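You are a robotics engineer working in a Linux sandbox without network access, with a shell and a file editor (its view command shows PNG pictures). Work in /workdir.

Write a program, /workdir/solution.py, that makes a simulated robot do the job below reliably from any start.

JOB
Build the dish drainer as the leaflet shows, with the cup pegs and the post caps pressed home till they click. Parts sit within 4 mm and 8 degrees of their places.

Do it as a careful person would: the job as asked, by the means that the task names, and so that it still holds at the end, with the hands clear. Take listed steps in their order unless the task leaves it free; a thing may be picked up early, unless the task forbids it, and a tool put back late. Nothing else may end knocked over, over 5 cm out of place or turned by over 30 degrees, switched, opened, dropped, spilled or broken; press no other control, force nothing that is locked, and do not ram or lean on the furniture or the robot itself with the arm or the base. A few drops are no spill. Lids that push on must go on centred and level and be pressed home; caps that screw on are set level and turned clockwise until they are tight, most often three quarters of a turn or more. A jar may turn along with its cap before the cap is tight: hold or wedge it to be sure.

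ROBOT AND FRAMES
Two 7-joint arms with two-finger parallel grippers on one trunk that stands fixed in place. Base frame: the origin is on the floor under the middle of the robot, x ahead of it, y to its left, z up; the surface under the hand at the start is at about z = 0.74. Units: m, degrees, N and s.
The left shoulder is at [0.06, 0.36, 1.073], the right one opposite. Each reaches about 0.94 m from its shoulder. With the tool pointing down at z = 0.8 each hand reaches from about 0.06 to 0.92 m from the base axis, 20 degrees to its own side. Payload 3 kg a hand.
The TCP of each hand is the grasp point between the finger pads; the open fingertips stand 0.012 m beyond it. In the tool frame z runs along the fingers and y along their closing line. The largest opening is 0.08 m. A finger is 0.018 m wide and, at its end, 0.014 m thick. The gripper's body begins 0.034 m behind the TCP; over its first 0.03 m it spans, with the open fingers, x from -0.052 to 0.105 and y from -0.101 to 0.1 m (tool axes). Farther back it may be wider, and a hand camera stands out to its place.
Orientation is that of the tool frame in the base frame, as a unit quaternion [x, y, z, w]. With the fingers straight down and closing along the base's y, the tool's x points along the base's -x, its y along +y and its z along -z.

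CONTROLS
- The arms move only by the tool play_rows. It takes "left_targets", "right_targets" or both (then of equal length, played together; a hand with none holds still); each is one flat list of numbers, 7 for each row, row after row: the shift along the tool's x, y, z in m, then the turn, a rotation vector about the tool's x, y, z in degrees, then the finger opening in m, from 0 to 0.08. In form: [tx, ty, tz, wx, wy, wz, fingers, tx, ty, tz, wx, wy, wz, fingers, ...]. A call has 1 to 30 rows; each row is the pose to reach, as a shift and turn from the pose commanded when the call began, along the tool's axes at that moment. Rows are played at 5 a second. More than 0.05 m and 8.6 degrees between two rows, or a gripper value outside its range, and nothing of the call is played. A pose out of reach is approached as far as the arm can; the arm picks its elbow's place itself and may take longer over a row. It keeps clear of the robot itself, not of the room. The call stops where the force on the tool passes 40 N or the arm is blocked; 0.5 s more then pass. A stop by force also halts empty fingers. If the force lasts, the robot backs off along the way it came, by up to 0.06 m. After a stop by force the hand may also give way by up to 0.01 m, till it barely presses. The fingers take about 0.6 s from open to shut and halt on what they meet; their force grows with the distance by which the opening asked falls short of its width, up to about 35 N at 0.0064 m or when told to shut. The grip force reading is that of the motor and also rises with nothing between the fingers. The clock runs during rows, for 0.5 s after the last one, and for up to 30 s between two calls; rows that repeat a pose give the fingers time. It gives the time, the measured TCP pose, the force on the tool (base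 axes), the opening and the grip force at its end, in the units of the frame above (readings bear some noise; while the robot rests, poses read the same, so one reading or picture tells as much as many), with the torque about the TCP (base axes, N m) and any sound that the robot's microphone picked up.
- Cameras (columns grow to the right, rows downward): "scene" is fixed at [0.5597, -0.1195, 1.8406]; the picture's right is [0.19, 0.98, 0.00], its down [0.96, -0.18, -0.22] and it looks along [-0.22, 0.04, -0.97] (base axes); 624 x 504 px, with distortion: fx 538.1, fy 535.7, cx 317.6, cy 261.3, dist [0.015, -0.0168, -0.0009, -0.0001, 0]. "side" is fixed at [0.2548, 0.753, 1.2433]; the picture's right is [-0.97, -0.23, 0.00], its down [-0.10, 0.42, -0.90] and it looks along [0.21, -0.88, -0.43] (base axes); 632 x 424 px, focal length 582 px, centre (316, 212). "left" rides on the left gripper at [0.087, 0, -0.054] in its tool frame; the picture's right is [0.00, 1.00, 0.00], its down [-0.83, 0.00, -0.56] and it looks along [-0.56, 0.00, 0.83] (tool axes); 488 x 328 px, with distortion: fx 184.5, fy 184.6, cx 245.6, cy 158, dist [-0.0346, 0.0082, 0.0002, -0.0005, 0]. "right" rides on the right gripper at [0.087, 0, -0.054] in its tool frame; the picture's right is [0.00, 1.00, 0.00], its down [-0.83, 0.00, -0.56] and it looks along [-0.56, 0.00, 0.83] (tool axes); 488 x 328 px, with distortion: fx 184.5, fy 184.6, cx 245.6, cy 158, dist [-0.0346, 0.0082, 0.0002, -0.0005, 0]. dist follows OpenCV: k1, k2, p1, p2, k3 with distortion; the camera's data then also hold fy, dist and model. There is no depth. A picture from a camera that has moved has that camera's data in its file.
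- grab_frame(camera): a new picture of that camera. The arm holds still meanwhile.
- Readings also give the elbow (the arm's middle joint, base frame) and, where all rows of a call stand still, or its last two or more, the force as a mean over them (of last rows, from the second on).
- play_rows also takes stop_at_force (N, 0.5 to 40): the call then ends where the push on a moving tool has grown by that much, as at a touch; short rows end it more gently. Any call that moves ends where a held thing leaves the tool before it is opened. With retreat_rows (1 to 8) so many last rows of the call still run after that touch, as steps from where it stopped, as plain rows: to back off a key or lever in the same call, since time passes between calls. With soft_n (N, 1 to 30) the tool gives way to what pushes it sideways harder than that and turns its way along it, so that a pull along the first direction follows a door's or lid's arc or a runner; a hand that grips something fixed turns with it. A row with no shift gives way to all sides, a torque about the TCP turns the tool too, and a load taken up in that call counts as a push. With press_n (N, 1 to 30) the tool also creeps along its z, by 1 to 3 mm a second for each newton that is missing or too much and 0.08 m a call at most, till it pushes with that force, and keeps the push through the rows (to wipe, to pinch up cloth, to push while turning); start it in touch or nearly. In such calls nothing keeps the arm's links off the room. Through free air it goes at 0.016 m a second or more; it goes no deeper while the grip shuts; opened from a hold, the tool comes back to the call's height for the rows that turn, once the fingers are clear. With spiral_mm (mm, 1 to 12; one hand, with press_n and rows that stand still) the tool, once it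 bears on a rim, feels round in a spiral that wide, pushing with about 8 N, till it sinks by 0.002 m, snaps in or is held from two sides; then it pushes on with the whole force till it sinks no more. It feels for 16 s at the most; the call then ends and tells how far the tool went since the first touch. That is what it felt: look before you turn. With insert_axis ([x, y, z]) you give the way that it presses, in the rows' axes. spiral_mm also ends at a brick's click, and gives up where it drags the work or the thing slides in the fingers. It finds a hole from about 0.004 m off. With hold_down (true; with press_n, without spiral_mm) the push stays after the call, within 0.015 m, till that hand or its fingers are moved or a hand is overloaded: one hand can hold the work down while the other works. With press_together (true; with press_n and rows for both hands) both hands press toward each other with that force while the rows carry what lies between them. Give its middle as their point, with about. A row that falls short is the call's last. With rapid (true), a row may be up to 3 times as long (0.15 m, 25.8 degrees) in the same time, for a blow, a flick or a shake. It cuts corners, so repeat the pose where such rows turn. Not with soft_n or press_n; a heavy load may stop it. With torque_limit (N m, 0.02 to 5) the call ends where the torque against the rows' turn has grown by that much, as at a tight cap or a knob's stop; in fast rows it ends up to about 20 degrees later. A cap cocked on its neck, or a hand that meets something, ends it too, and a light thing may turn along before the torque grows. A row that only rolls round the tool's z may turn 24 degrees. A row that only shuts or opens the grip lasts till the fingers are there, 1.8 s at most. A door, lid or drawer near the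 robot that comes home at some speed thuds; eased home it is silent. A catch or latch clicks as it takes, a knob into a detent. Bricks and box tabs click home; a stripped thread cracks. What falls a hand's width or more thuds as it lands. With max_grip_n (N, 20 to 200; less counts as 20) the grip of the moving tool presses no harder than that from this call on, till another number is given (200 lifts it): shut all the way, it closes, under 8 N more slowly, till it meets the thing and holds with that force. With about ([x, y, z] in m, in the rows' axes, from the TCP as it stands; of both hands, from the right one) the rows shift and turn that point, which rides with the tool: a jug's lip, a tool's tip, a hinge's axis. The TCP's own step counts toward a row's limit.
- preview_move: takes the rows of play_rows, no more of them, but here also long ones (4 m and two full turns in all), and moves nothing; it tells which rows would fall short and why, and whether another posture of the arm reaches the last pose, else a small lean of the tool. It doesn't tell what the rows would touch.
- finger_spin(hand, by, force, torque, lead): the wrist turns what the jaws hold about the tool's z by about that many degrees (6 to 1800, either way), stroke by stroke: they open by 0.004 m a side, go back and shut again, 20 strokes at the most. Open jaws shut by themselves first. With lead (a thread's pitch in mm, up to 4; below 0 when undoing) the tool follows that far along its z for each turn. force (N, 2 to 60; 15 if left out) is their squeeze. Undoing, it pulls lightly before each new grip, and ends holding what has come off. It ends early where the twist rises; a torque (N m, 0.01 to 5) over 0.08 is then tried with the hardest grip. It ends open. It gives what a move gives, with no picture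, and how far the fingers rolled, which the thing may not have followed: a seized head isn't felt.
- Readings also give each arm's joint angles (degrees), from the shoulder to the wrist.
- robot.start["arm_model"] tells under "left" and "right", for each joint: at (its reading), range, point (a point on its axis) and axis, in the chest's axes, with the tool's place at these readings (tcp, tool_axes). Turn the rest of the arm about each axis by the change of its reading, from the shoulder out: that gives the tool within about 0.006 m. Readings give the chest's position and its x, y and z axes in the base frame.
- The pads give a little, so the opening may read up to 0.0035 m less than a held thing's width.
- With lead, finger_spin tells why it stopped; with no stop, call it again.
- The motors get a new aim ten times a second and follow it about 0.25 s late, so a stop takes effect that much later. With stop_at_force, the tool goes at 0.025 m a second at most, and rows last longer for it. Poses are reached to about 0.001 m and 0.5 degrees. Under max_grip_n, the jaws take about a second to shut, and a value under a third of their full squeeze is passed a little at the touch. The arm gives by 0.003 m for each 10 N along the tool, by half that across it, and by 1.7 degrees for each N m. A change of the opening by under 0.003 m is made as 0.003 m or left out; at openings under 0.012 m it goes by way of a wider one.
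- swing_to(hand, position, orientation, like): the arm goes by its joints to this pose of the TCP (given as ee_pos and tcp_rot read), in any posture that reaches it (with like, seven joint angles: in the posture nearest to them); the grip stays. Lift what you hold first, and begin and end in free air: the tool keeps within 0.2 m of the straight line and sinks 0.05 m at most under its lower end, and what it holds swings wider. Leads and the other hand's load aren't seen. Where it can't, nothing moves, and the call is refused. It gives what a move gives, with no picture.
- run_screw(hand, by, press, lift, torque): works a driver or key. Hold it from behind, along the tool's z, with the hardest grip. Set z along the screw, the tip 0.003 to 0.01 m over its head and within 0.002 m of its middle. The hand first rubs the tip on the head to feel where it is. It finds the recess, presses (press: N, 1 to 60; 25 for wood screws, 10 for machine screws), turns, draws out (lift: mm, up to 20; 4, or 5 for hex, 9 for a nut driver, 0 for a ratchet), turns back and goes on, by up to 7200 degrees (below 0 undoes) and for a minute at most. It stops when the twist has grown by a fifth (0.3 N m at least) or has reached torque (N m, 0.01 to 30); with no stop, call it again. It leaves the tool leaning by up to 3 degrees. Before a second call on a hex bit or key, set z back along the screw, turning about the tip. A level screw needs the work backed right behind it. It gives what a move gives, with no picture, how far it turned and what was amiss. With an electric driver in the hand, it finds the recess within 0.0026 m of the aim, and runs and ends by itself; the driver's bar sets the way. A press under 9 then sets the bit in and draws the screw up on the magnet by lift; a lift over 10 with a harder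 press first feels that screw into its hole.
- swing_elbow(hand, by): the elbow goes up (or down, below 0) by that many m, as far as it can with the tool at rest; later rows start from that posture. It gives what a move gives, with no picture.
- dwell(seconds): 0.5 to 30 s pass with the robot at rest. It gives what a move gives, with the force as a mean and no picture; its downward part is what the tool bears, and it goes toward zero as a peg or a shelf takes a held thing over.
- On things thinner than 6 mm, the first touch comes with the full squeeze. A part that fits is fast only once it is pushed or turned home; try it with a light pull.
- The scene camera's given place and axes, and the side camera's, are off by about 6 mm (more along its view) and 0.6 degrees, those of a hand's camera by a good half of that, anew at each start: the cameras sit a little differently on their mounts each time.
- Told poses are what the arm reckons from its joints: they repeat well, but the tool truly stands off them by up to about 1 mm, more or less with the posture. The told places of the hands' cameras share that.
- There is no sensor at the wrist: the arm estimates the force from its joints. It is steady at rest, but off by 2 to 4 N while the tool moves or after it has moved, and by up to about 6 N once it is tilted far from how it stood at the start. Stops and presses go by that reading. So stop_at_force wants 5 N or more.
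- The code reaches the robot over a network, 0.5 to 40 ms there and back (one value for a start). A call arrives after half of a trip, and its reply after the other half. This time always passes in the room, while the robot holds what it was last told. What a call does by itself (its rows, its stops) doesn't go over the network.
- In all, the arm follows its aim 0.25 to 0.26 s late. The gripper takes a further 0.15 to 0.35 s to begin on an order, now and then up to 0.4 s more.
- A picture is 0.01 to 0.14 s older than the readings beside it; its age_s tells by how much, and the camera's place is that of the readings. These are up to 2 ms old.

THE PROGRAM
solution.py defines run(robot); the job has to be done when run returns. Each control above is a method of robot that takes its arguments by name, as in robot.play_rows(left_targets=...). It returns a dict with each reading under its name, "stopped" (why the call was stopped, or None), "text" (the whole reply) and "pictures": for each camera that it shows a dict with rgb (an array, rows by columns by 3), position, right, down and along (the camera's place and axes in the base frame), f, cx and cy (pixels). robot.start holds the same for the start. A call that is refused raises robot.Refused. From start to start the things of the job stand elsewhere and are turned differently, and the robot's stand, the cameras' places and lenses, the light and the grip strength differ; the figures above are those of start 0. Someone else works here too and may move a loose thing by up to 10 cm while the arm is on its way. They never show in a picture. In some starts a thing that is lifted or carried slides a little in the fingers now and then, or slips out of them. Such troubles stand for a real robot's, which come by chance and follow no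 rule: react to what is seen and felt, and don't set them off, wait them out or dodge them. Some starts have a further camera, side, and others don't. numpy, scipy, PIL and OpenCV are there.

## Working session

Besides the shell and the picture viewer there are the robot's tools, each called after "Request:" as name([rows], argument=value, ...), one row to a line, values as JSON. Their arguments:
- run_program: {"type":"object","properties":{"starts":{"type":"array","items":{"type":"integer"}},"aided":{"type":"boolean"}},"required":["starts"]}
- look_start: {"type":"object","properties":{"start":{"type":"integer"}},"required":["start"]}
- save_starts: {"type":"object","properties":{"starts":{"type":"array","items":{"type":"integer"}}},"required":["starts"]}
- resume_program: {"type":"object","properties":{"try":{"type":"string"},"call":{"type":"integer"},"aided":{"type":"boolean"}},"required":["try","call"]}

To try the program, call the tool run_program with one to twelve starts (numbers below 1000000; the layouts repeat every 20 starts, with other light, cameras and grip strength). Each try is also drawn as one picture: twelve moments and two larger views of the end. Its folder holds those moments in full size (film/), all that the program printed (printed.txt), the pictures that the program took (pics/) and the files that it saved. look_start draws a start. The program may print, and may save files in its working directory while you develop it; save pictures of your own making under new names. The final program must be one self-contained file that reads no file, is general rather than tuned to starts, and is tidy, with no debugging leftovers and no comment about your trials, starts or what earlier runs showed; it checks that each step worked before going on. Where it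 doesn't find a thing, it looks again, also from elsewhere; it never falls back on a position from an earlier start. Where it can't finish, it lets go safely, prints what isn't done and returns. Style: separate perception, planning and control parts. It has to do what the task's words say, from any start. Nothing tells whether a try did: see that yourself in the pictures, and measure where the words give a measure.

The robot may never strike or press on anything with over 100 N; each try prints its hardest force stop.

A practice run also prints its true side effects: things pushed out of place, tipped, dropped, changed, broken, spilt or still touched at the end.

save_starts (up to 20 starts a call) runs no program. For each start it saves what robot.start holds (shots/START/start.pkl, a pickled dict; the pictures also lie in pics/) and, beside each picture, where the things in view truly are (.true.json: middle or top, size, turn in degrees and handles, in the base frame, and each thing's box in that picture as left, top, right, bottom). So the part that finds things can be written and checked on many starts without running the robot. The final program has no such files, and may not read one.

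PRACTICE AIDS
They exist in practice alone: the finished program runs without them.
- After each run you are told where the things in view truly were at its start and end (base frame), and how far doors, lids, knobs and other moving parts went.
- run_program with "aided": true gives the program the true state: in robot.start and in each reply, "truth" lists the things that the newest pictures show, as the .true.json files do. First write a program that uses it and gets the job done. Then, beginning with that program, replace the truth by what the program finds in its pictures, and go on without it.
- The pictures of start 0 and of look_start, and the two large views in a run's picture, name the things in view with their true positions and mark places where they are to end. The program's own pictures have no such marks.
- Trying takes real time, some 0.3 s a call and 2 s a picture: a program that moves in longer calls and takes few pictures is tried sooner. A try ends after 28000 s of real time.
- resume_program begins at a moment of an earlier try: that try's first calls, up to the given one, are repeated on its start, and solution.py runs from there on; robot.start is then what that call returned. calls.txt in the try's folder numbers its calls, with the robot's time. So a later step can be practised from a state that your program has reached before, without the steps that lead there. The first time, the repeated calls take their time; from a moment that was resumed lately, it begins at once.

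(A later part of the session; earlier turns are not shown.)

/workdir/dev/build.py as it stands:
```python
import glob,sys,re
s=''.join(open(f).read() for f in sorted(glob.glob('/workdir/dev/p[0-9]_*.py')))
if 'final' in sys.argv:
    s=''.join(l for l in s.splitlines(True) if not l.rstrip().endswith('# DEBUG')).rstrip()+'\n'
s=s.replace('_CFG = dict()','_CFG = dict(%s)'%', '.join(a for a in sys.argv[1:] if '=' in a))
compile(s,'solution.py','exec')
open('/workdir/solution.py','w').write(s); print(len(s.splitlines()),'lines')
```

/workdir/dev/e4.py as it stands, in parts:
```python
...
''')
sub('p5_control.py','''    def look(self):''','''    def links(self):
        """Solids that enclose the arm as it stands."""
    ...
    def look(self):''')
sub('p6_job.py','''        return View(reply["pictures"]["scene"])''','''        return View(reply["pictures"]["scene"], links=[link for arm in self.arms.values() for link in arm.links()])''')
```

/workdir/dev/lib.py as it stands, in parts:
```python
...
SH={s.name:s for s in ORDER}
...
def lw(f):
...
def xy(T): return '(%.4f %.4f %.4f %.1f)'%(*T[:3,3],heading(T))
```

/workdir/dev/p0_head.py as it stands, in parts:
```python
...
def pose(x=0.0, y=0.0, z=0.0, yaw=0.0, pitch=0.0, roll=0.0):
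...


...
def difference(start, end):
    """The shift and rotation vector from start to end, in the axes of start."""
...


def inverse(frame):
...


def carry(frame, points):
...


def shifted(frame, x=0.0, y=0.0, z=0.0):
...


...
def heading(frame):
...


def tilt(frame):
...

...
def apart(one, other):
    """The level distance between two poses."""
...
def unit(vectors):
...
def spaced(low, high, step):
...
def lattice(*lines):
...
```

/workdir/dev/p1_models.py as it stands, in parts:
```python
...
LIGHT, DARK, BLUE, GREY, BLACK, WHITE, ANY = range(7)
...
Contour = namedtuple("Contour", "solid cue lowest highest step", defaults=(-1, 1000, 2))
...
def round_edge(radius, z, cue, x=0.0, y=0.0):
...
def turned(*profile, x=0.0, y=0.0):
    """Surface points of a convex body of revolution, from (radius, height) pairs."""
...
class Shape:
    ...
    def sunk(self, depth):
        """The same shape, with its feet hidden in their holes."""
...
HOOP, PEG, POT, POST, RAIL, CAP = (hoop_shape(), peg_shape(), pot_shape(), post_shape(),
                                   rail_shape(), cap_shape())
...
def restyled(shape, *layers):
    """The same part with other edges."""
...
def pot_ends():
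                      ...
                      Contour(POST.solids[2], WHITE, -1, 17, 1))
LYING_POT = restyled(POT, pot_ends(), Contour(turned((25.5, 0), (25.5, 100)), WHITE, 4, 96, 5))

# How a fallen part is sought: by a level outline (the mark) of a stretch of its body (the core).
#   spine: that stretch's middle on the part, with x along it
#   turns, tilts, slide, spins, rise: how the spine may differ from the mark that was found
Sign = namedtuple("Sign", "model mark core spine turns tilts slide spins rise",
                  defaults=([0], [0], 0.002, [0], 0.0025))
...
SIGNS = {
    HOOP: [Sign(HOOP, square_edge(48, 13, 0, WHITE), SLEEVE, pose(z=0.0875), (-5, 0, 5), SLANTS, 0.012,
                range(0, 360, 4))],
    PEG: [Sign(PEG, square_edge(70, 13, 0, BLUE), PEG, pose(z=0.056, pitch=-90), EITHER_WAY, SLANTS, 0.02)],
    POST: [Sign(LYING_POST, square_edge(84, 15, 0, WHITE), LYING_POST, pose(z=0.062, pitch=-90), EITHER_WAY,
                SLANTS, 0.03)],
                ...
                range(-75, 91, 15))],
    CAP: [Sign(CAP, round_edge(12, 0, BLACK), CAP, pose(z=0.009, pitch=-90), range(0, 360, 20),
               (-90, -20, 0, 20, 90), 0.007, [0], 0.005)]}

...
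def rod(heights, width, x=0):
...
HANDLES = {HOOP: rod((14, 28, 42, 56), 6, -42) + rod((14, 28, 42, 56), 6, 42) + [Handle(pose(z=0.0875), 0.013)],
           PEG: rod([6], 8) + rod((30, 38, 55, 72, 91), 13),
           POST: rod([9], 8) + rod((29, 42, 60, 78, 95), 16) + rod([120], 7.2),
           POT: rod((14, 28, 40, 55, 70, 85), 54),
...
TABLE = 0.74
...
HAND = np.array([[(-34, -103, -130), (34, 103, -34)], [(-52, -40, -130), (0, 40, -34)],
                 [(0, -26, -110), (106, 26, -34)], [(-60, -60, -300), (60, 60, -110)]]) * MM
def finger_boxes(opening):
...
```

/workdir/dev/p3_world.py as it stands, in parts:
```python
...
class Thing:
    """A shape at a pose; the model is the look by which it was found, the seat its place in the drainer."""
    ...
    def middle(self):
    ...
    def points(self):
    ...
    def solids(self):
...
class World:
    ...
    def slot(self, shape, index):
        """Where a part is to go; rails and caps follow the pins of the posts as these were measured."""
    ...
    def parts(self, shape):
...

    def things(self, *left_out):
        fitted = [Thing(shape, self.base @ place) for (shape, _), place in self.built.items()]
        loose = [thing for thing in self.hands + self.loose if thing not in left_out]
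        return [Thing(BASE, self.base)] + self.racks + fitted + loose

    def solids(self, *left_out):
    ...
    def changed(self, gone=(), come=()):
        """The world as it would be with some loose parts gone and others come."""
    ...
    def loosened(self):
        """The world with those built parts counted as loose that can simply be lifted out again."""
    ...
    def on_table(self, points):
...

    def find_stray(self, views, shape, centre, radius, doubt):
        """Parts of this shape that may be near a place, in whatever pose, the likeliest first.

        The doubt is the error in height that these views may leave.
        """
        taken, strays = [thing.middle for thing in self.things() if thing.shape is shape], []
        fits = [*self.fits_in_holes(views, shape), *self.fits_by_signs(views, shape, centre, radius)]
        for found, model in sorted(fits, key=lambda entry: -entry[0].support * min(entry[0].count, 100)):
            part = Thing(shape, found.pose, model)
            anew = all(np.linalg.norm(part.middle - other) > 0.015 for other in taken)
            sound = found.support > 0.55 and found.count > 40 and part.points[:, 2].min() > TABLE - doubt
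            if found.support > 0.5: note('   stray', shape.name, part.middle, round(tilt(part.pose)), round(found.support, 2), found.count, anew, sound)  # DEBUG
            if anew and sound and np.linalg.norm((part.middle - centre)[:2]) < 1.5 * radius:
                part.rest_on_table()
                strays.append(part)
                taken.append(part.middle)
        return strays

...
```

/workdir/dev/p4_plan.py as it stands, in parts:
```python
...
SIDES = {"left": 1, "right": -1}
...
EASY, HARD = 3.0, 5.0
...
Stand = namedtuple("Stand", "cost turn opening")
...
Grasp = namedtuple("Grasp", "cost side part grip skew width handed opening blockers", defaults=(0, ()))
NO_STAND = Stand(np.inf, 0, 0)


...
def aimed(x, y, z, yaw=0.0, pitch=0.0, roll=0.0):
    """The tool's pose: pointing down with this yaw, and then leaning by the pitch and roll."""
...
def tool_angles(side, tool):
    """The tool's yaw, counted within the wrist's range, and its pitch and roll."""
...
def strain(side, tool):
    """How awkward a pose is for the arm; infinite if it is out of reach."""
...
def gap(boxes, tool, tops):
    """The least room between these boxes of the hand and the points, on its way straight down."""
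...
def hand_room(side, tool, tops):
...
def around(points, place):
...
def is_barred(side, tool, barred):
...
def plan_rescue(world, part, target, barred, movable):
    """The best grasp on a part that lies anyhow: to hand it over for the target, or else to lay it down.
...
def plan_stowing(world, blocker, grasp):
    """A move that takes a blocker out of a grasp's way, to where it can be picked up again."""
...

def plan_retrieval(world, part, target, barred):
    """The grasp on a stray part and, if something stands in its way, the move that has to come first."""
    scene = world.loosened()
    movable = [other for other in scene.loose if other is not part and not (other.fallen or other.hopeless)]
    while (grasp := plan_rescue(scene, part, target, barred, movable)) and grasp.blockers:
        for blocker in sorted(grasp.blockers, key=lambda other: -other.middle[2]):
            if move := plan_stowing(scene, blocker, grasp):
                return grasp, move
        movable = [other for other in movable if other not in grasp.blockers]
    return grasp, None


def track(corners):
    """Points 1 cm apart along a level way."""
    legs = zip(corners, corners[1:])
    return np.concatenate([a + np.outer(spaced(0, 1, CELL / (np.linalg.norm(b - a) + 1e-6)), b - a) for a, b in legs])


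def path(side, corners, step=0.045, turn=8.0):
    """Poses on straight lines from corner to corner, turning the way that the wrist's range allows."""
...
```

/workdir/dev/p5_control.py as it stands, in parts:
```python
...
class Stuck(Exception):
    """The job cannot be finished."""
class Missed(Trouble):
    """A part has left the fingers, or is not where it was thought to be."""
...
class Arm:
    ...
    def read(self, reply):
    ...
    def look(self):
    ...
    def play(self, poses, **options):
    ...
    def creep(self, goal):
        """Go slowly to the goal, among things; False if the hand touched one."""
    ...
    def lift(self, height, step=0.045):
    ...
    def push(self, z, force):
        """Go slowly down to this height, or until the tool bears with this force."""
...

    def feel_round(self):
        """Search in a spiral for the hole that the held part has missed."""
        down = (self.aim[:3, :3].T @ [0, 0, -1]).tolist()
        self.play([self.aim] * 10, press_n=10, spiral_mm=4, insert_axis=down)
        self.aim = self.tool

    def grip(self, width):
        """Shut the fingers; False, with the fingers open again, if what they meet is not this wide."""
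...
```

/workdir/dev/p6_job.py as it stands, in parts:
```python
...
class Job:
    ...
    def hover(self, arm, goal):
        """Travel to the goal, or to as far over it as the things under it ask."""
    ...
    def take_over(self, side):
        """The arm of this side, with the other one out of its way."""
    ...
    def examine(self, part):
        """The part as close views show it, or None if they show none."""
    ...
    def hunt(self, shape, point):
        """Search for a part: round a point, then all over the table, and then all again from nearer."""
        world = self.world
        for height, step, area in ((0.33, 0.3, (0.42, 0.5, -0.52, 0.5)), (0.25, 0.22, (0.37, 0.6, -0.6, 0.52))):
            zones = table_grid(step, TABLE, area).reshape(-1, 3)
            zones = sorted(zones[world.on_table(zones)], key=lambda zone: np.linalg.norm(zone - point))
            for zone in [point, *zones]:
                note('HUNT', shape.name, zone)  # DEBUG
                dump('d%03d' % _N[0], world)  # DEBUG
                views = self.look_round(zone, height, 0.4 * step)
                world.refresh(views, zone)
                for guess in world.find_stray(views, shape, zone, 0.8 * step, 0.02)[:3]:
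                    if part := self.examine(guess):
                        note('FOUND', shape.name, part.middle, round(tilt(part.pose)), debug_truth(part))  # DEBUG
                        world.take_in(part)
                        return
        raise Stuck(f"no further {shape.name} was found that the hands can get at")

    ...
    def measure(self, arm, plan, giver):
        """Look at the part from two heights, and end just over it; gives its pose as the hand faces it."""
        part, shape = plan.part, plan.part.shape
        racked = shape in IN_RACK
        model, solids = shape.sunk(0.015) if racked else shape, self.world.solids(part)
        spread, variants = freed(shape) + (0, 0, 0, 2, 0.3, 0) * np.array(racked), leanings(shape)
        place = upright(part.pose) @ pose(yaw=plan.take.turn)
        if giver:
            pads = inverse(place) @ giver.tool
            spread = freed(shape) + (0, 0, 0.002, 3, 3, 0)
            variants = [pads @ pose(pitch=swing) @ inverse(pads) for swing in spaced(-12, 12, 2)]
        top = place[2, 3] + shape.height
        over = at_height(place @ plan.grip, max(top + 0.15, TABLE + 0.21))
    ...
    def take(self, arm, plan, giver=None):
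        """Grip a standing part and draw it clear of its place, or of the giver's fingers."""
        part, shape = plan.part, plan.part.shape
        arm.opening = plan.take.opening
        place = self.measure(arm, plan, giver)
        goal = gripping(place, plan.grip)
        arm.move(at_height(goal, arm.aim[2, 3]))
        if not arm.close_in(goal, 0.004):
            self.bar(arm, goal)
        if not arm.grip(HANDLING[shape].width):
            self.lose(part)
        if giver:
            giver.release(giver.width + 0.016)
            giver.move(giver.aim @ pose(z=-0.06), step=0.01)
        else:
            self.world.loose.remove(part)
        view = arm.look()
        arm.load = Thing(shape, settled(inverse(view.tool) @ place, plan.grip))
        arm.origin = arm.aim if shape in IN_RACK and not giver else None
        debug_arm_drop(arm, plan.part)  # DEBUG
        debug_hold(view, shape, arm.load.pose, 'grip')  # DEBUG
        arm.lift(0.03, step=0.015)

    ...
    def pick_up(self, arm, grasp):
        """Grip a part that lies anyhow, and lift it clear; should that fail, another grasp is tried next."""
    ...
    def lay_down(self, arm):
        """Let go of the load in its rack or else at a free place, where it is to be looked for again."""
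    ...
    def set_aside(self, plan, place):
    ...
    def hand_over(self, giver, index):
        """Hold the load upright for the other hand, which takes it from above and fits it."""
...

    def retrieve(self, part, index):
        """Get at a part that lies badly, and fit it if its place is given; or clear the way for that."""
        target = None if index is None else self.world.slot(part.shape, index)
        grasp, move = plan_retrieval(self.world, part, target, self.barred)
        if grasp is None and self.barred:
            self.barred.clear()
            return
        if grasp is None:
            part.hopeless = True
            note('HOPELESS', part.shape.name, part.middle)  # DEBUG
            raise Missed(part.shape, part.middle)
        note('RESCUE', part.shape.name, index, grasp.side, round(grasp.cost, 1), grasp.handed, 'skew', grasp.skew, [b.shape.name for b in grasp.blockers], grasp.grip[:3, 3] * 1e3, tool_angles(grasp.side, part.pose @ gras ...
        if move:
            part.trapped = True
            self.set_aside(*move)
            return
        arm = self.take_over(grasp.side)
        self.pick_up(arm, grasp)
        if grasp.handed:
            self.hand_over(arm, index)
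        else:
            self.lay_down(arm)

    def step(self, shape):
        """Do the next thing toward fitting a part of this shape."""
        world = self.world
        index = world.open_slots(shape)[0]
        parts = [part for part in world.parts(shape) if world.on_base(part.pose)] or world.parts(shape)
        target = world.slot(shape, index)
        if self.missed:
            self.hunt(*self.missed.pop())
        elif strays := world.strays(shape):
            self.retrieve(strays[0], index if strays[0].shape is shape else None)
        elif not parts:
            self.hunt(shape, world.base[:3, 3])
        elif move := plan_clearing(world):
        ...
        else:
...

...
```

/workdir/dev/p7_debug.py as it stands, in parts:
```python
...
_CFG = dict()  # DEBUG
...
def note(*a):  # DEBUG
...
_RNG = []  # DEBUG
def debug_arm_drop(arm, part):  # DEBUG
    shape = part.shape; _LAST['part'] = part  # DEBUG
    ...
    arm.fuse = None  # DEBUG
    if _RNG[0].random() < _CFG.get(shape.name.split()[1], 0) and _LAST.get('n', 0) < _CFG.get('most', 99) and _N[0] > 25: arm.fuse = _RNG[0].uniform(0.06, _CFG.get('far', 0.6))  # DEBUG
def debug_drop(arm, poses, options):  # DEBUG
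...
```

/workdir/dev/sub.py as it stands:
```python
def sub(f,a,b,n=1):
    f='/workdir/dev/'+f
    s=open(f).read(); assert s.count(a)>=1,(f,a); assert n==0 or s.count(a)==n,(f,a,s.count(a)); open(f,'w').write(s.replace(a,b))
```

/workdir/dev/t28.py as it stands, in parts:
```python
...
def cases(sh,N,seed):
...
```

```bash
cd /workdir; grep -v 'elbow\|stray\|base' runs/027_start16/log.txt | cut -c1-200
```

```text
305 SEE [37.2 -0.5 75] [-0.11 -0.99 -0.02] 91
305    ! right [] stopped in row 8 (right hand): F (0.3725 -0.0126 0.7667 173.7) [-1.3 1.5 1.4]
305    push 0.7621 (0.3725 -0.0126 0.7667 173.7) [-1.3 1.5 1.4]
305   at [0.89 -0.65 -1.44] [-1.3 1.5 1.4]
306    ! right [] stopped in row 4 (right hand): F (0.3723 -0.0004 0.7662 173.8) [-0.9 2.1 1.3]
306   dragged False [-0.9 2.1 1.3] [0.32 2.98 0]
312 SEE [37.2 -0.33 74.9] [-0.1 -0.99 -0.04] 92
312    ! right [] stopped in row 8 (right hand): F (0.3698 -0.0097 0.7685 174.3) [0.2 2 1.2]
312    push 0.7643 (0.3698 -0.0097 0.7685 174.3) [0.2 2 1.2]
312   at [0.12 0.32 -1.82] [0.2 2 1.2]
313   dragged True [-1 1.9 -0.5] [-0.31 -2.98 -0]
314    raised right -0.042 [12 22 27 133 14 50 33] [0.01 -0.09 -0.23 -89.5 -63.1 0.19]
319 SEE [37.2 -0.45 74.9] [-0.1 -0.99 -0.05] 93
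319    ! right [] stopped in row 8 (right hand): F (0.3725 -0.0117 0.7661 174.3) [-2.4 1.1 0.3]
319    push 0.7611 (0.3725 -0.0117 0.7661 174.3) [-2.4 1.1 0.3]
319   at [1.18 -0.25 -1.02] [-2.4 1.1 0.3]
320   dragged True [-0.1 1.2 -0.6] [-2.98 0.3 0]
326 SEE [36.9 -0.43 75] [-0.08 -1 -0.05] 93
326 CAP [37.7 5.94 74.9]
326    ! left [] stopped in row 7 (left hand): F (0.3758 0.0595 0.7705 179.9) [0.7 1 0.4]
326    push 0.764 (0.3758 0.0595 0.7705 179.9) [0.7 1 0.4]
326   at [-1.34 0.06 0.51] [0.7 1 0.4]
327   dragged True [0.7 0.2 0.8] [0 3 0]
333 SEE [37.6 5.88 74.9] [0 0 1] 0
333 CAP [40.8 14.4 74.9]
333    ! left [] stopped in row 3 (left hand): F (0.4067 0.1438 0.7818 -179.8) [-0.7 1.2 1.7]
333    push 0.7669 (0.4067 0.1438 0.7818 -179.8) [-0.7 1.2 1.7]
333   at [0.46 -0.11 8.93] [-0.7 1.2 1.7]
334    short left (0.4068 0.1739 0.7817 -179.9) [1.71 -6 0.04 -1.41 -0.33 1.86] [-9 27 32 136 -5 49 26] []
334   dragged False [-1.5 -15.7 3.1] [0 3 0]
335    short left (0.4055 0.1681 0.8324 178.0) [-1.19 6.32 0.76 1.5 0.32 -1.7] [-13 18 35 138 1 54 23] []
340 SEE [40.8 14.4 74.9] [0 0 1] 0
340 RAIL [29.6 -17.8 74.7]
340    ! right [] stopped in row 8 (right hand): F (0.2929 -0.1778 0.7654 -179.9) [-1.4 1.1 3.2]
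340    push 0.76 (0.2929 -0.1778 0.7654 -179.9) [-1.4 1.1 3.2]
340   at [-2.61 0.23 -0.57] [-1.4 1.1 3.2]
341   dragged True [-2.1 2.4 1.9] [0 -3 0]
342    short right (0.2924 -0.2081 0.8155 -179.9) [-0.68 0.25 22.6 0 -0.01 0.01] [0 4 22 174 -33 3 55] [ can: row 4 (row 4: the arm would meet the robot's body; short by 0.005 m and 0.0 degrees)]
342    short right (0.3293 -0.1780 0.9326 180.0) [-0.96 -29.7 144 -0.1 -14.5 -0.13] [0 4 22 174 -33 3 55] [row 1 (row 1: joint 4 at its end (1 is at the shoulder); short by 0.035 m and 0.0 degrees)]
342    short right (0.3293 -0.1780 0.9326 180.0) [-0.96 -29.7 144 -0.1 -14.5 -0.13] [0 4 22 174 -33 3 55] [row 1 (row 1: joint 4 at its end (1 is at the shoulder); short by 0.035 m and 0.0 degrees)]
343    short right (0.2213 -0.0820 0.9326 180.0) [-106 -125 116 -0.1 -14.5 -0.13] [0 4 22 174 -33 3 55] [row 1 (row 1: joint 4 at its end (1 is at the shoulder); short by 0.035 m and 0.0 degrees)]
343    short right (0.2213 -0.0820 0.9326 180.0) [-106 -125 116 -0.1 -14.5 -0.13] [0 4 22 174 -33 3 55] [row 1 (row 1: joint 4 at its end (1 is at the shoulder); short by 0.035 m and 0.0 degrees)]
343    short right (0.3800 -0.6800 1.0800 180.0) [86.8 473 287 -0.11 0.46 -0.11] [0 4 22 174 -33 3 55] [row 1 (row 1: joint 4 at its end (1 is at the shoulder); short by 0.042 m and 0.0 degrees)]
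343    short right (0.3800 -0.6800 1.0800 180.0) [86.8 473 287 -0.11 0.46 -0.11] [0 4 22 174 -33 3 55] [row 1 (row 1: joint 4 at its end (1 is at the shoulder); short by 0.042 m and 0.0 degrees)]
343    short right (0.2932 -0.2073 1.0800 -179.9) [-2.29 -0.58 287 0 -0 0] [0 4 22 174 -33 3 55] [row 1 (row 1: joint 4 at its end (1 is at the shoulder); short by 0.041 m and 0.0 degrees)]
343 SWING right (0.2932 -0.2073 0.7932 -179.9) [0 4 22 174 -33 3 55]
347 SEE [29.6 -17.8 74.7] [0 0 1] 0
```

```bash
cd /workdir; python3 dev/sv.py sc=1.5 cols=3 crop=100,390,100,328 027_start16 306 307 313 327 334 335
```

```text
(no output)
```

View /workdir/pics/a.png

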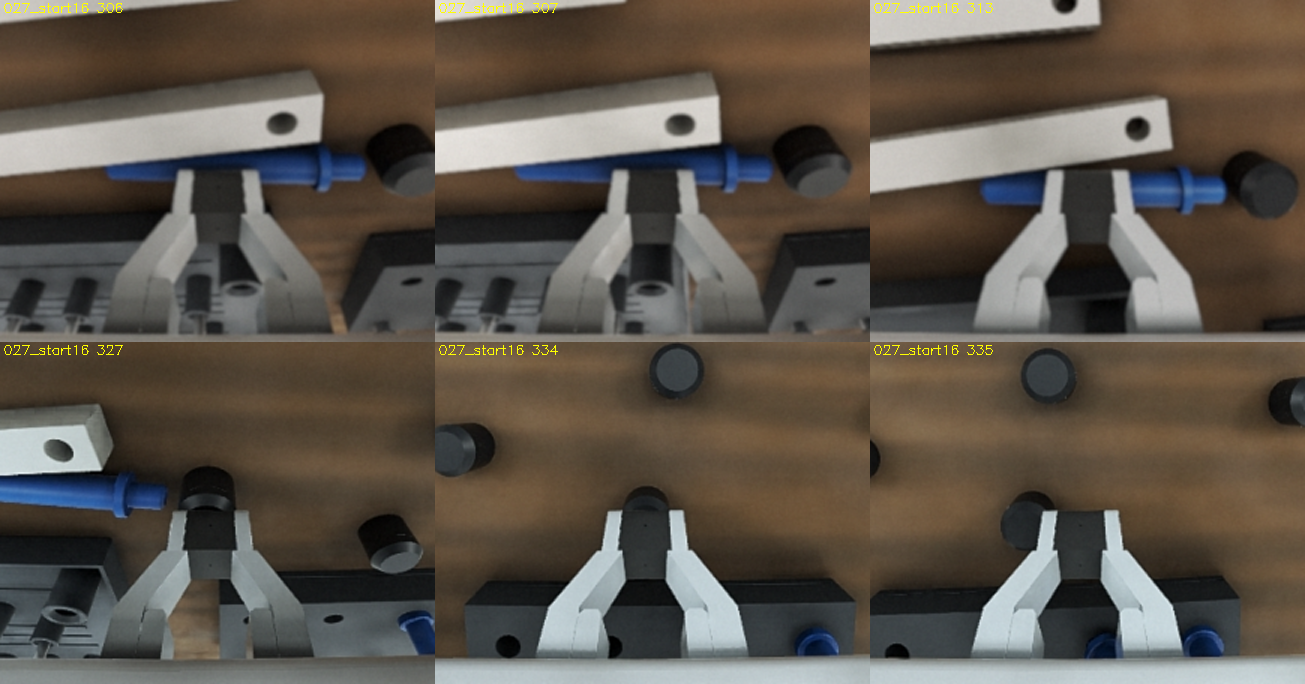

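```bash
cd /workdir/dev; cat > x1.py <<'EOF'
def xp(job):
    w=job.world
    def see(part):
        p=job.examine(part)
        note('SEE', p and p.middle*100, p and p.pose[:3,2], p and round(tilt(p.pose)))
        return p or part
    part=see(Thing(PEG,pose(.37,0,.70)))
    def drag(part,local,top,shift,yaw,pitch,side='right',press=8):
        arm=job.take_over(side); arm.opening=0.0
        pt=carry(part.pose,local); pt[2]=top
        tool=aimed(0,0,0,yaw,pitch)
        tip=carry(tool,[(.009*k,0,.012) for k in (-1,1)]); tip=tip[tip[:,2].argmin()] if pitch else tip.mean(0)
        tool=shifted(tool,*(pt-tip))
        job.hover(arm,shifted(tool,z=.05)); arm.creep(shifted(tool,z=.012))
        arm.push(tool[2,3]-.006,6); note('  at',(arm.tool-tool)[:3,3]*1e3,arm.force)
        down=(arm.aim[:3,:3].T@[0,0,-1]).tolist()
        poses=[arm.aim]*4+path(side,[arm.aim,shifted(arm.aim,*shift)],.005)
        ok=arm.play(poses+poses[-1:]*2,press_n=press,insert_axis=down); note('  dragged',ok,arm.force,np.array(shift)*100,(arm.tool-tool)[:3,3]*1e3); arm.aim=arm.tool
        arm.look(); arm.lift(.05,step=.01)
    for k,(pitch,lateral) in enumerate(((0,0),(25,0),(0,1))):
        ax=unit(part.pose[:3,2]*(1,1,0)); ax=ax*np.sign(ax[1]); yaw=np.degrees(np.arctan2(ax[1],ax[0]))-90
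        d=np.cross([0,0,1],ax)*-.015 if lateral else ax*-.025
        drag(part,[0,0,.055],carry(part.pose,[0,0,.055])[2]+.0065,d,yaw,pitch)
        part=see(part)
    for cap,pitch in zip(sorted(w.parts(CAP),key=lambda c:c.pose[1,3])[:1],(0,)):
        w.loose.remove(cap); note('CAP',cap.middle*100)
        drag(cap,[0,0,0],TABLE+.018,(-.03,0,0),0,pitch,'left'); w.loose.append(see(cap))
    rail=min(w.parts(RAIL),key=lambda r:r.pose[0,3]); w.loose.remove(rail); note('RAIL',rail.middle*100)
    drag(rail,[0,0,0],TABLE+.014,(0,.02,0),0,0,'left'); see(rail)
EOF
python3 xp.py 026_start16 67 x1.py
```

```text
2397 lines
call 173
```

Request:
resume_program(try="026_start16", call=173, aided=true)

```text
start 16: the program ran to its end; ended at 588 s after 96 calls; force stops 0; side effects: none; picture: runs/028_start16/film.png
truly, at the start (base frame, m): drainer base middle [0.509, -0.175, 0.755], turned -91.0 degrees; plate hoop middle [0.516, -0.401, 0.791], turned -90.0 degrees; corner post middle [0.536, 0.219, 0.809], turned -90.0 degrees; plate hoop middle [0.516, -0.447, 0.791], turned -90.0 degrees; corner post middle [0.536, 0.173, 0.809], turned -90.0 degrees; plate hoop middle [0.516, -0.493, 0.791], turned -90.0 degrees; corner post middle [0.536, 0.127, 0.809], turned -90.0 degrees; plate hoop middle [0.516, -0.539, 0.791], turned -90.0 degrees; corner post middle [0.536, 0.081, 0.809], turned -90.0 degrees; cutlery pot middle [0.339, -0.421, 0.79], turned -54.0 degrees; side rail middle [0.296, -0.178, 0.747], turned -91.0 degrees; cutlery pot middle [0.35, -0.576, 0.79], turned -21.0 degrees; side rail middle [0.357, -0.155, 0.747], turned -87.0 degrees; cup peg middle [0.466, 0.219, 0.792], turned -90.0 degrees; post cap middle [0.344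, 0.157, 0.749], turned 43.0 degrees; cup peg middle [0.466, 0.173, 0.792], turned -90.0 degrees
truly, at the end (base frame, m): drainer base middle [0.509, -0.175, 0.755], turned -91.0 degrees; plate hoop middle [0.511, -0.032, 0.797], turned -91.0 degrees; corner post middle [0.536, 0.219, 0.809], turned -90.0 degrees; plate hoop middle [0.51, -0.069, 0.797], turned -91.0 degrees; corner post middle [0.536, 0.173, 0.809], turned -90.0 degrees; plate hoop middle [0.509, -0.103, 0.797], turned -91.0 degrees; corner post middle [0.536, 0.127, 0.809], turned -90.0 degrees; plate hoop middle [0.509, -0.137, 0.797], turned -91.0 degrees; corner post middle [0.536, 0.081, 0.809], turned -90.0 degrees; cutlery pot middle [0.339, -0.421, 0.79], turned -54.0 degrees; side rail middle [0.297, -0.157, 0.747], turned -91.0 degrees; cutlery pot middle [0.35, -0.576, 0.79], turned -21.0 degrees; side rail middle [0.356, -0.156, 0.747], turned -87.0 degrees; cup peg middle [0.466, 0.219, 0.792], turned -90.0 degrees; post cap middle [0.344, 0.157, 0.749], turned 43.0 degrees; cup peg middle [0.466, 0.173, 0.792], turned -90.0 degrees
```

```bash
cd /workdir; grep -v 'elbow\|stray\|base' runs/028_start16/log.txt | cut -c1-200
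```

```text
305 SEE [37.2 -0.71 74.9] [-0.1 -0.99 -0.05] 93
305    ! right [] stopped in row 7 (right hand): F (0.3719 -0.0145 0.7668 174.3) [-1.9 1.5 1.5]
305    push 0.7613 (0.3719 -0.0145 0.7668 174.3) [-1.9 1.5 1.5]
305   at [0.34 -0.47 -0.53] [-1.9 1.5 1.5]
305   dragged True [-1.2 5.7 7.4] [-0.26 -2.49 -0] [-2.36 -23.2 -1.13]
311 SEE [37.2 -1.63 74.9] [-0.1 -0.99 -0.05] 93
311    ! right [] stopped in row 8 (right hand): F (0.3691 -0.0231 0.7686 174.5) [-0.7 -0.1 0.5]
311    push 0.7635 (0.3691 -0.0231 0.7686 174.5) [-0.7 -0.1 0.5]
311   at [1.15 -0.16 -0.94] [-0.7 -0.1 0.5]
311   dragged True [-1.8 6.9 9.1] [-0.25 -2.49 -0] [-1.65 -22.5 -1.64]
312    raised right -0.011 [28 19 12 136 20 45 29] [-0.86 -1.66 2.45 392 121 304]
317 SEE [37.1 -2.77 74.9] [-0.1 -0.99 -0.05] 93
317    ! right [] stopped in row 8 (right hand): F (0.3712 -0.0351 0.7663 174.0) [-1.8 2.6 1.7]
317    push 0.761 (0.3712 -0.0351 0.7663 174.0) [-1.8 2.6 1.7]
317   at [0.53 -0.41 -0.74] [-1.8 2.6 1.7]
317   dragged True [-3 -0.9 7.5] [1.49 -0.15 -0] [15.8 -2.11 -0.54]
323 SEE [38.7 -2.89 75] [-0.15 -0.99 -0.05] 93
323 CAP [37.7 5.95 74.9]
323    raised right -0.027 [-29 -18 -15 136 -5 61 -41] [1.85 -0.45 0.64 115 -229 115]
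323    ! left [] stopped in row 8 (left hand): F (0.3741 0.0596 0.7706 179.8) [0.1 1.8 0]
323    push 0.764 (0.3741 0.0596 0.7706 179.8) [0.1 1.8 0]
323   at [-2.94 0.1 0.56] [0.1 1.8 0]
323   dragged True [2.6 1.8 9.5] [-3 0 0] [-32 0.3 0.76]
329 SEE [35.7 5.59 74.9] [0 0 1] 0
329 RAIL [29.6 -17.8 74.7]
329    ! left [] stopped in row 8 (left hand): F (0.2952 -0.1783 0.7664 179.8) [1 1.9 1.2]
329    push 0.76 (0.2952 -0.1783 0.7664 179.8) [1 1.9 1.2]
329   at [-0.31 -0.29 0.42] [1 1.9 1.2]
329   dragged True [-0.3 -1.3 7.9] [0 2 0] [0.99 19.1 0.22]
335 SEE [29.7 -15.6 74.7] [0 0 1] 0
```

```bash
cd /workdir/dev; cat > /tmp/e2.py <<'EOF'
import sys; sys.path.insert(0,'/workdir/dev')
from sub import sub
sub('p1_models.py','''LYING_POT = restyled(POT, pot_ends(), Contour(turned((25.5, 0), (25.5, 100)), WHITE, 4, 96, 5))
''','''LYING_POT = restyled(POT, pot_ends(), Contour(turned((25.5, 0), (25.5, 100)), WHITE, 4, 96, 5))

# A cap on something as dark as itself.
DIM_CAP = restyled(CAP, round_edge(5.3, 0, DARK), round_edge(8.7, 18, ANY), Contour(CAP.solids[0], ANY, step=1.5))
''')
sub('p1_models.py','''    CAP: [Sign(CAP, round_edge(12, 0, BLACK), CAP, pose(z=0.009, pitch=-90), range(0, 360, 20),
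               (-90, -20, 0, 20, 90), 0.007, [0], 0.005)]}''','''    CAP: [Sign(model, round_edge(12, 0, BLACK), model, pose(z=0.009, pitch=-90), range(0, 360, 20),
               (-90, -20, 0, 20, 90), 0.007, [0], 0.005) for model in (CAP, DIM_CAP)]}''')
sub('p1_models.py','PEG: rod([6], 8)','PEG: rod([3], 8)')
sub('p1_models.py','POST: rod([9], 8)','POST: rod([5], 8)')
sub('p6_job.py','shape.sunk(0.015) if racked else shape, self.world','shape.sunk(0.015) if racked else part.model, self.world')
sub('p3_world.py','''            sound = found.support > 0.55 and found.count > 40 and part.points[:, 2].min() > TABLE - doubt
''','''            sound = found.support > 0.55 and found.count > 40 and self.bears(part, doubt)
''')
sub('p3_world.py','''    def find_stray(self''','''    def bears(self, part, doubt):
        """Whether the table, or else one of the job's things, is under the part to bear it."""
        foot = part.points[:, 2].min()
        under = cKDTree(self.tops()[:, :2]).query(part.tops[:, :2])[0].min() < 0.01
        return foot > TABLE - doubt and (foot < TABLE + doubt + 0.006 or under)

    def find_stray(self''')
sub('p4_plan.py','''NO_STAND = Stand(np.inf, 0, 0)
''','''Stroke = namedtuple("Stroke", "cost side start shift on_top")
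NO_STAND = Stand(np.inf, 0, 0)
''')
s=open('/workdir/dev/p4_plan.py').read()
a=s.index('def plan_retrieval'); b=s.index('def track(')
s=s[:a]+'''def plan_unblocking(world, part, target, barred):
    """The grasp on a stray part and, if something stands in its way, the move that has to come first."""
    movable = world.movable(part)
    while (grasp := plan_rescue(world, part, target, barred, movable)) and grasp.blockers:
        for blocker in sorted(grasp.blockers, key=lambda other: -other.middle[2]):
            if move := plan_stowing(world, blocker, grasp):
                return grasp, move
        movable = [other for other in movable if other not in grasp.blockers]
    return grasp, None


def ways_to_stroke(part, shift):
    """Strokes of the shut fingertips that shift a part: from behind it, or else bearing on its top."""
    sign, tops, way = SIGNS[part.shape][0], part.tops, unit(shift)
    hand, half = np.r_[HAND, finger_boxes(0)], sign.mark.points[:, 0].max() - 0.01
    spots = carry(part.pose @ sign.spine, lattice(spaced(-half, half, 0.03), [0], [0]))
    for spot, turn, pitch in itertools.product(spots, range(0, 360, 45), (0, 20, -20, 40, -40)):
        spot[2] = tops[np.linalg.norm(tops[:, :2] - spot[:2], axis=1) < 0.015, 2].max()
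        tool = aimed(0, 0, 0, np.degrees(np.arctan2(way[1], way[0])) + turn, pitch)
        on_top = shifted(tool, *spot - carry(tool, [-0.009 * np.sign(pitch), 0, 0.012]))
        behind = shifted(on_top, z=part.points[:, 2].min() + 0.004 - spot[2])
        while (room := gap(hand, behind, tops)) < 0.003:
            behind = shifted(behind, *(room - 0.005) * way)
        cost = abs(pitch) / 20 + turn % 90 / 45
        for side in SIDES:
            yield Stroke(cost + np.linalg.norm(spot - part.middle) * 10, side, behind,
                         shift + (apart(behind, on_top) < 0.03) * 0.004 * way, False)
            if tool[:3, 2] @ way > -0.05:
                yield Stroke(cost + 3 + (spot - part.middle) @ way * 10, side, on_top, shift, True)


def best_stroke(part, shift, tops, barred):
    def is_clear(stroke):
        tools = [shifted(stroke.start, *share * stroke.shift) for share in spaced(0, 1, 0.2)]
        return all(strain(stroke.side, tool) < EASY and hand_room(stroke.side, tool, around(tops, tool)) > 0.004
                   and gap(finger_boxes(0), tool, around(tops, tool)) > 0.001 for tool in tools)

    strokes = sorted(ways_to_stroke(part, shift), key=lambda stroke: stroke.cost + strain(stroke.side, stroke.start))
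    return next((each for each in strokes if not is_barred(each.side, each.start, barred) and is_clear(each)), None)


def plan_nudge(world, part, barred):
    """A stroke that brings a part, along a free way, to where it can be gripped."""
    def is_free(shift):
        place = shifted(part.pose, *shift)
        room = gap(part.shape.box, shifted(place, z=0.005), around(tops, place))
        return room > least and world.on_table(carry(place, part.shape.points) + 0.02 * unit(shift)).all()

    tops = np.r_[world.tops(part), world.clutter]
    least = min(gap(part.shape.box, shifted(part.pose, z=0.005), tops) - 0.002, 0)
    spine = heading(part.pose @ SIGNS[part.shape][0].spine)
    ways = [pose(yaw=spine + turn)[:3, 0] for turn in range(0, 360, 45)]
    for distance in np.arange(0.015, 0.22, 0.015):
        ways = [way for way in ways if is_free(distance * way) and is_free((distance + 0.008) * way)]
        for way in ways:
            moved = Thing(part.shape, shifted(part.pose, *distance * way))
            scene = world.changed([part], [moved])
            if plan_rescue(scene, moved, None, (), scene.movable(moved)):
                if stroke := best_stroke(part, (distance + 0.008) * way, tops, barred):
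                    return stroke
                ways = [other for other in ways if other is not way]
    return None


'''+s[b:]
open('/workdir/dev/p4_plan.py','w').write(s)
sub('p3_world.py','''    def things(self, *left_out):''','''    def movable(self, part):
        """The other loose parts that can be taken out of this part's way."""
        return [other for other in self.loose if other is not part and not (other.fallen or other.hopeless)]

    def things(self, *left_out):''')
sub('p5_control.py','''    def feel_round(self):
        """Search in a spiral for the hole that the held part has missed."""
        down = (self.aim[:3, :3].T @ [0, 0, -1]).tolist()
        self.play([self.aim] * 10, press_n=10, spiral_mm=4, insert_axis=down)
        self.aim = self.tool
''','''    def bear_down(self, poses, force, **options):
        """Go through the poses while pressing straight down with this force."""
        self.play(poses, press_n=force, insert_axis=(-self.aim[2, :3]).tolist(), **options)
        self.aim = self.tool

    def feel_round(self):
        """Search in a spiral for the hole that the held part has missed."""
        self.bear_down([self.aim] * 10, 10, spiral_mm=4)
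''')
s=open('/workdir/dev/p6_job.py').read()
a=s.index('    def retrieve(self'); b=s.index('    def step(self')
s=s[:a]+'''    def nudge(self, part, stroke):
        """Shift a part with the shut fingertips; it is then looked for again."""
        note('NUDGE', part.shape.name, stroke.side, stroke.start, tool_angles(stroke.side, stroke.start), stroke.shift * 100, stroke.on_top)  # DEBUG
        arm, start = self.take_over(stroke.side), stroke.start
        arm.opening = 0.0
        self.barred.append((arm.side, start))
        if self.hover(arm, shifted(start, z=0.08)) and arm.creep(shifted(start, z=0.02)):
            arm.push(start[2, 3] - 0.005 * stroke.on_top, 6)
            arm.look()  # DEBUG
            down, end = arm.tool[2, 3] < start[2, 3] + 0.004, shifted(arm.aim, *stroke.shift)
            if down and stroke.on_top:
                arm.bear_down([arm.aim] * 4 + path(arm.side, [arm.aim, end], 0.01) + [end], 7)
            elif down:
                arm.move(end, step=0.005, stop_at_force=10)
            arm.look()  # DEBUG
            arm.lift(0.04, step=0.01)
        self.world.loose.remove(part)
        raise Missed(part.shape, part.middle + stroke.shift / 2)

    def retrieve(self, part, index):
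        """Get at a part that lies badly, and fit it if its place is given; or clear the way for that.

        Built parts are taken out of the way only if nothing else helps.
        """
        world = self.world
        target = None if index is None else world.slot(part.shape, index)
        grasp, move = plan_unblocking(world, part, target, self.barred)
        lies_flat = part.fallen or part.shape in (RAIL, CAP)
        if grasp is None and lies_flat and (stroke := plan_nudge(world, part, self.barred)):
            self.nudge(part, stroke)
        if grasp is None:
            grasp, move = plan_unblocking(world.loosened(), part, target, self.barred)
        if grasp is None and self.barred:
            self.barred.clear()
            return
        if grasp is None:
            part.hopeless = True
            note('HOPELESS', part.shape.name, part.middle)  # DEBUG
            if _CFG.get('most'): raise Stuck('hopeless')  # DEBUG
            raise Missed(part.shape, part.middle)
        note('RESCUE', part.shape.name, index, grasp.side, round(grasp.cost, 1), grasp.handed, 'skew', grasp.skew, [b.shape.name for b in grasp.blockers], grasp.grip[:3, 3] * 1e3, tool_angles(grasp.side, part.pose @ grasp.grip), grasp.opening)  # DEBUG
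        if move:
            part.trapped = True
            self.set_aside(*move)
            return
        arm = self.take_over(grasp.side)
        self.pick_up(arm, grasp)
        if grasp.handed:
            self.hand_over(arm, index)
        else:
            self.lay_down(arm)

'''+s[b:]
open('/workdir/dev/p6_job.py','w').write(s)
sub('p6_job.py','''        raise Stuck(f"no further {shape.name} was found''','''            if _CFG.get('most'): break  # DEBUG
        raise Stuck(f"no further {shape.name} was found''')
EOF
python3 /tmp/e2.py; cat t28.py; python3 t31.py 026_start2 'post cap' .477,.217 194 | head -3; cat > t32.py <<'EOF'
from lib import *
for d,n,name in (('026_start7',202,'corner post'),('026_start16',205,'cup peg'),('025_start14',999,'side rail')):
    w=lw(sorted(f for f in glob.glob(f'/workdir/runs/{d}/d[0-9]*.pkl') if int(f[-7:-4])<=n)[-1])
    part=[p for p in w.loose if p.shape.name==name and (p.fallen or p.pose[0,3]>.5 and name=='side rail')][-1]
    print(d,part.middle,xy(w.base))
    t=time.time(); g=plan_unblocking(w,part,None,[]); print(g[0] and g[0].cost,round(time.time()-t,1))
    t=time.time(); s=plan_nudge(w,part,[]); print(s and (round(s.cost,1),s.side,xy(s.start),tool_angles(s.side,s.start),s.shift,s.on_top),round(time.time()-t,1))
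EOF
python3 t32.py; python3 t29.py 026_start2 'post cap' 194 .477,.217;  python3 t29.py 026_start2 'post cap' 174 .477,.217
```

```text
# sample resting poses of dropped rods/caps; which means give a grasp?
from lib import *
import lib
from scipy.spatial import ConvexHull
def rest(w,sh,c,th,rng):
    tops=around(w.tops(),pose(*c,0))
    if sh is CAP:
        P=pose(*c,0,th,0,[0,90,180][rng.integers(3)])@pose(z=-.009); p=Thing(sh,P)
        d=np.linalg.norm(tops[:,:2]-c,axis=1)<.013; zs=tops[d,2]
        z=max(zs.max(initial=TABLE),TABLE)
        if z>TABLE+.019 or (len(zs) and np.ptp(zs)>.003): return None
        return Thing(sh,shifted(P,z=z-p.points[:,2].min()))
    r={PEG:.0065,POST:.0079,POT:.027}[sh]; L=sh.height; u=np.array([np.cos(np.radians(th)),np.sin(np.radians(th))])
    s=(tops[:,:2]-c)@u; t=(tops[:,:2]-c)@[-u[1],u[0]]; m=(abs(s)<L/2)&(abs(t)<r)
    h=tops[m,2]+np.sqrt(r*r-t[m]**2)
    if len(h) and tops[m,2].max()>TABLE+.035: return None
    S=np.r_[s[m],-L/2,L/2]; H=np.r_[h,TABLE+r,TABLE+r]
    sl=min(np.linspace(-.5,.5,101),key=lambda k:(H-k*S).max()); z=(H-sl*S).max()
    return Thing(sh,pose(*c,z,th,90-np.degrees(np.arctan(sl)))@pose(z=-L/2))
def cases(sh,N,seed):
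    rng=np.random.default_rng(seed); fs=sorted(glob.glob('/workdir/runs/023*/world.pkl'))
    while N:
        f=fs[rng.integers(len(fs))]; w=lw(f).at_step(sh); k=rng.integers(len(ON_BASE[sh]))
        for i in range(k): w.built[sh,i]=ON_BASE[sh][i]
        ps=w.parts(sh); src=ps[k]; w.loose=[p for p in w.loose if p not in ps[:k+1]]
        if sh is CAP: w.loose=[p for p in w.loose if p.shape is CAP]
        tgt=w.slot(sh,k)
        if rng.random()<.4: c=tgt[:2,3]; where='slot'
        else:
            tr=track(plan_route(w,'right' if sh is POT else 'left',src.pose,tgt)); c=tr[rng.integers(len(tr))]; where='way'
        for _ in range(30):
            q=c+rng.normal(0,.035,2)
            if not w.on_table(np.r_[q,0][None])[0] or cKDTree(w.clutter[:,:2]).query(q)[0]<.02: continue
            p=rest(w,sh,q,rng.uniform(0,360),rng)
            if p: w.loose.append(p); N-=1; yield f.split('/')[-2],k,where,w,p,tgt; break
if __name__=='__main__':
    sh=SH[sys.argv[1]]
    for name,k,where,w,p,tgt in cases(sh,int(sys.argv[2]),1):
        t=time.time(); g,mv=plan_retrieval(w,p,tgt,())
        l=difference(w.base,pose(*p.middle))[:2]*1e3; ax=(inverse(w.base)@p.pose)[:3,2]
        print(name[4:],k,where,'at %4.0f %4.0f dir %3.0f'%(*l,np.degrees(np.arctan2(ax[1],ax[0]))%180),'NONE' if g is None else 'cost %.1f skew %d handed %d %s'%(g.cost,g.skew,g.handed,[b.shape.name.split()[1]+('*' if b.seat else '') for b in g.blockers]),mv and (mv[0].part.shape.name,mv[0].side,round(mv[0].cost,1),xy(mv[1])),'%.0fs'%(time.time()-t),flush=True)
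[0.5  0.33 0.3 ]
194 (0.4750 0.2190 0.7606 0.0) (0.4816 0.2163 0.7635 160.6) 72 0.4 280 before 0.31
194 (0.4390 0.2270 0.7489 0.0) (0.4455 0.2277 0.7572 -2.3) 93 0.57 305 before 0.37
026_start7 [0.4684 0.101  0.748 ] (0.4971 -0.0951 0.7389 5.7)
12.552339174915542 4.2
(np.float64(4.3), 'left', '(0.4333 0.0972 0.7703 89.1)', array([-90.9466, -20.    ,   0.    ]), array([-0.023 ,  0.0004,  0.    ]), True) 4.3
026_start16 [ 0.3794 -0.1209  0.7493] (0.5085 -0.1731 0.7411 -0.8)
None 23.3
(np.float64(0.1), 'right', '(0.3726 -0.0537 0.7567 -174.2)', array([ 5.7903, -0.    ,  0.    ]), array([ 0.0023, -0.0229, -0.    ]), False) 11.7
025_start14 [ 0.6487 -0.2945  0.7569] (0.4887 -0.2714 0.7400 -0.1)
None 1.5
(np.float64(5.7), 'right', '(0.6263 -0.4599 0.7714 -6.2)', array([173.7779, -20.    ,  -0.    ]), array([-0.009 , -0.0825,  0.    ]), True) 30.0
[0.4609 0.215  0.9249]
[0.4062 0.2635 0.925 ]
[0.3847 0.276  0.9247]
[0.4851 0.1552 0.9246]
[0.4062 0.168  0.9245]
000    stray post cap [0.48 0.22 0.77] 0 0.88 404 True True
[0.4778 0.2188 0.7678] 0.4715212933598029 0.7587045961754434
[0.4313 0.1743 1.0712]
[0.3232 0.2706 1.0712]
[0.4287 0.294  1.0715]
[0.4782 0.0542 1.0707]
[0.3222 0.0769 1.0702]
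000    stray post cap [0.48 0.22 0.77] 1 0.86 404 True True
[0.4775 0.2187 0.7682] 1.1559832848077496 0.7590157574468267
```

```bash
cd /workdir/dev; python3 - <<'EOF'
s=open('t28.py').read()
a=s.index("if __name__")
s=s[:a]+'''if __name__=='__main__':
    sh=SH[sys.argv[1]]; n=0
    for name,k,where,w,p,tgt in cases(sh,int(sys.argv[2]),1):
        t=time.time(); g,mv=plan_unblocking(w,p,tgt,()); st=None
        if g is not None: n+=1; continue
        st=plan_nudge(w,p,())
        if st is None: g,mv=plan_unblocking(w.loosened(),p,tgt,())
        l=difference(w.base,pose(*p.middle))[:2]*1e3; ax=(inverse(w.base)@p.pose)[:3,2]
        print(name[4:],k,where,'at %4.0f %4.0f dir %3.0f'%(*l,np.degrees(np.arctan2(ax[1],ax[0]))%180),('nudge',np.round(st.shift[:2],3),st.on_top) if st else 'NONE' if g is None else 'cost %.1f skew %d handed %d %s'%(g.cost,g.skew,g.handed,[b.shape.name.split()[1]+('*' if b.seat else '') for b in g.blockers]),'%.0fs'%(time.time()-t),flush=True)
    print('plain',n)
'''
open('t28.py','w').write(s)
EOF
export OMP_NUM_THREADS=1 OPENBLAS_NUM_THREADS=1; (timeout 560 python3 t28.py 'cup peg' 60 > /tmp/a.txt 2>&1 &  timeout 560 python3 t28.py 'corner post' 60 > /tmp/b.txt 2>&1; wait); cat /tmp/a.txt /tmp/b.txt
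```

```text
start18 0 way at   17   -8 dir 136 cost 26.8 skew -15 handed 0 ['hoop*'] 50s
start18 0 way at -108  -50 dir  90 ('nudge', array([ 0.001, -0.113]), True) 185s
start13 3 slot at  -41  -31 dir 136 NONE 25s
start8 0 way at   -1   16 dir   4 cost 34.2 skew 0 handed 1 ['hoop*', 'hoop*', 'hoop*'] 92s
plain 56
start15 1 way at -117  -61 dir  94 ('nudge', array([-0.017,  0.016]), True) 40s
start8 2 slot at   78  148 dir 168 cost 24.6 skew 0 handed 0 ['hoop*'] 96s
start9 0 way at   66  -94 dir 168 cost 24.5 skew 0 handed 0 ['pot*'] 35s
start13 2 slot at   82  103 dir  13 cost 32.4 skew -15 handed 0 ['hoop*', 'hoop*'] 133s
start15 0 slot at   76 -189 dir  30 cost 22.6 skew -15 handed 0 ['pot*'] 37s
plain 55
```

```bash
cd /workdir/dev; python3 - <<'EOF'
from sub import sub
sub('p6_job.py','debug_arm_drop(arm, plan.part)  # DEBUG','debug_arm_drop(arm, plan.part, giver)  # DEBUG')
sub('p7_debug.py','def debug_arm_drop(arm, part):','def debug_arm_drop(arm, part, giver):')
sub('p7_debug.py',"    if _RNG[0].random() < _CFG","    if not giver and _RNG[0].random() < _CFG")
EOF
python3 build.py hoop=0.15 peg=0.35 pot=0.3 post=0.35 cap=0.3 rail=0.3 most=7 far=0.6 seed=4
```

```text
2496 lines
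```

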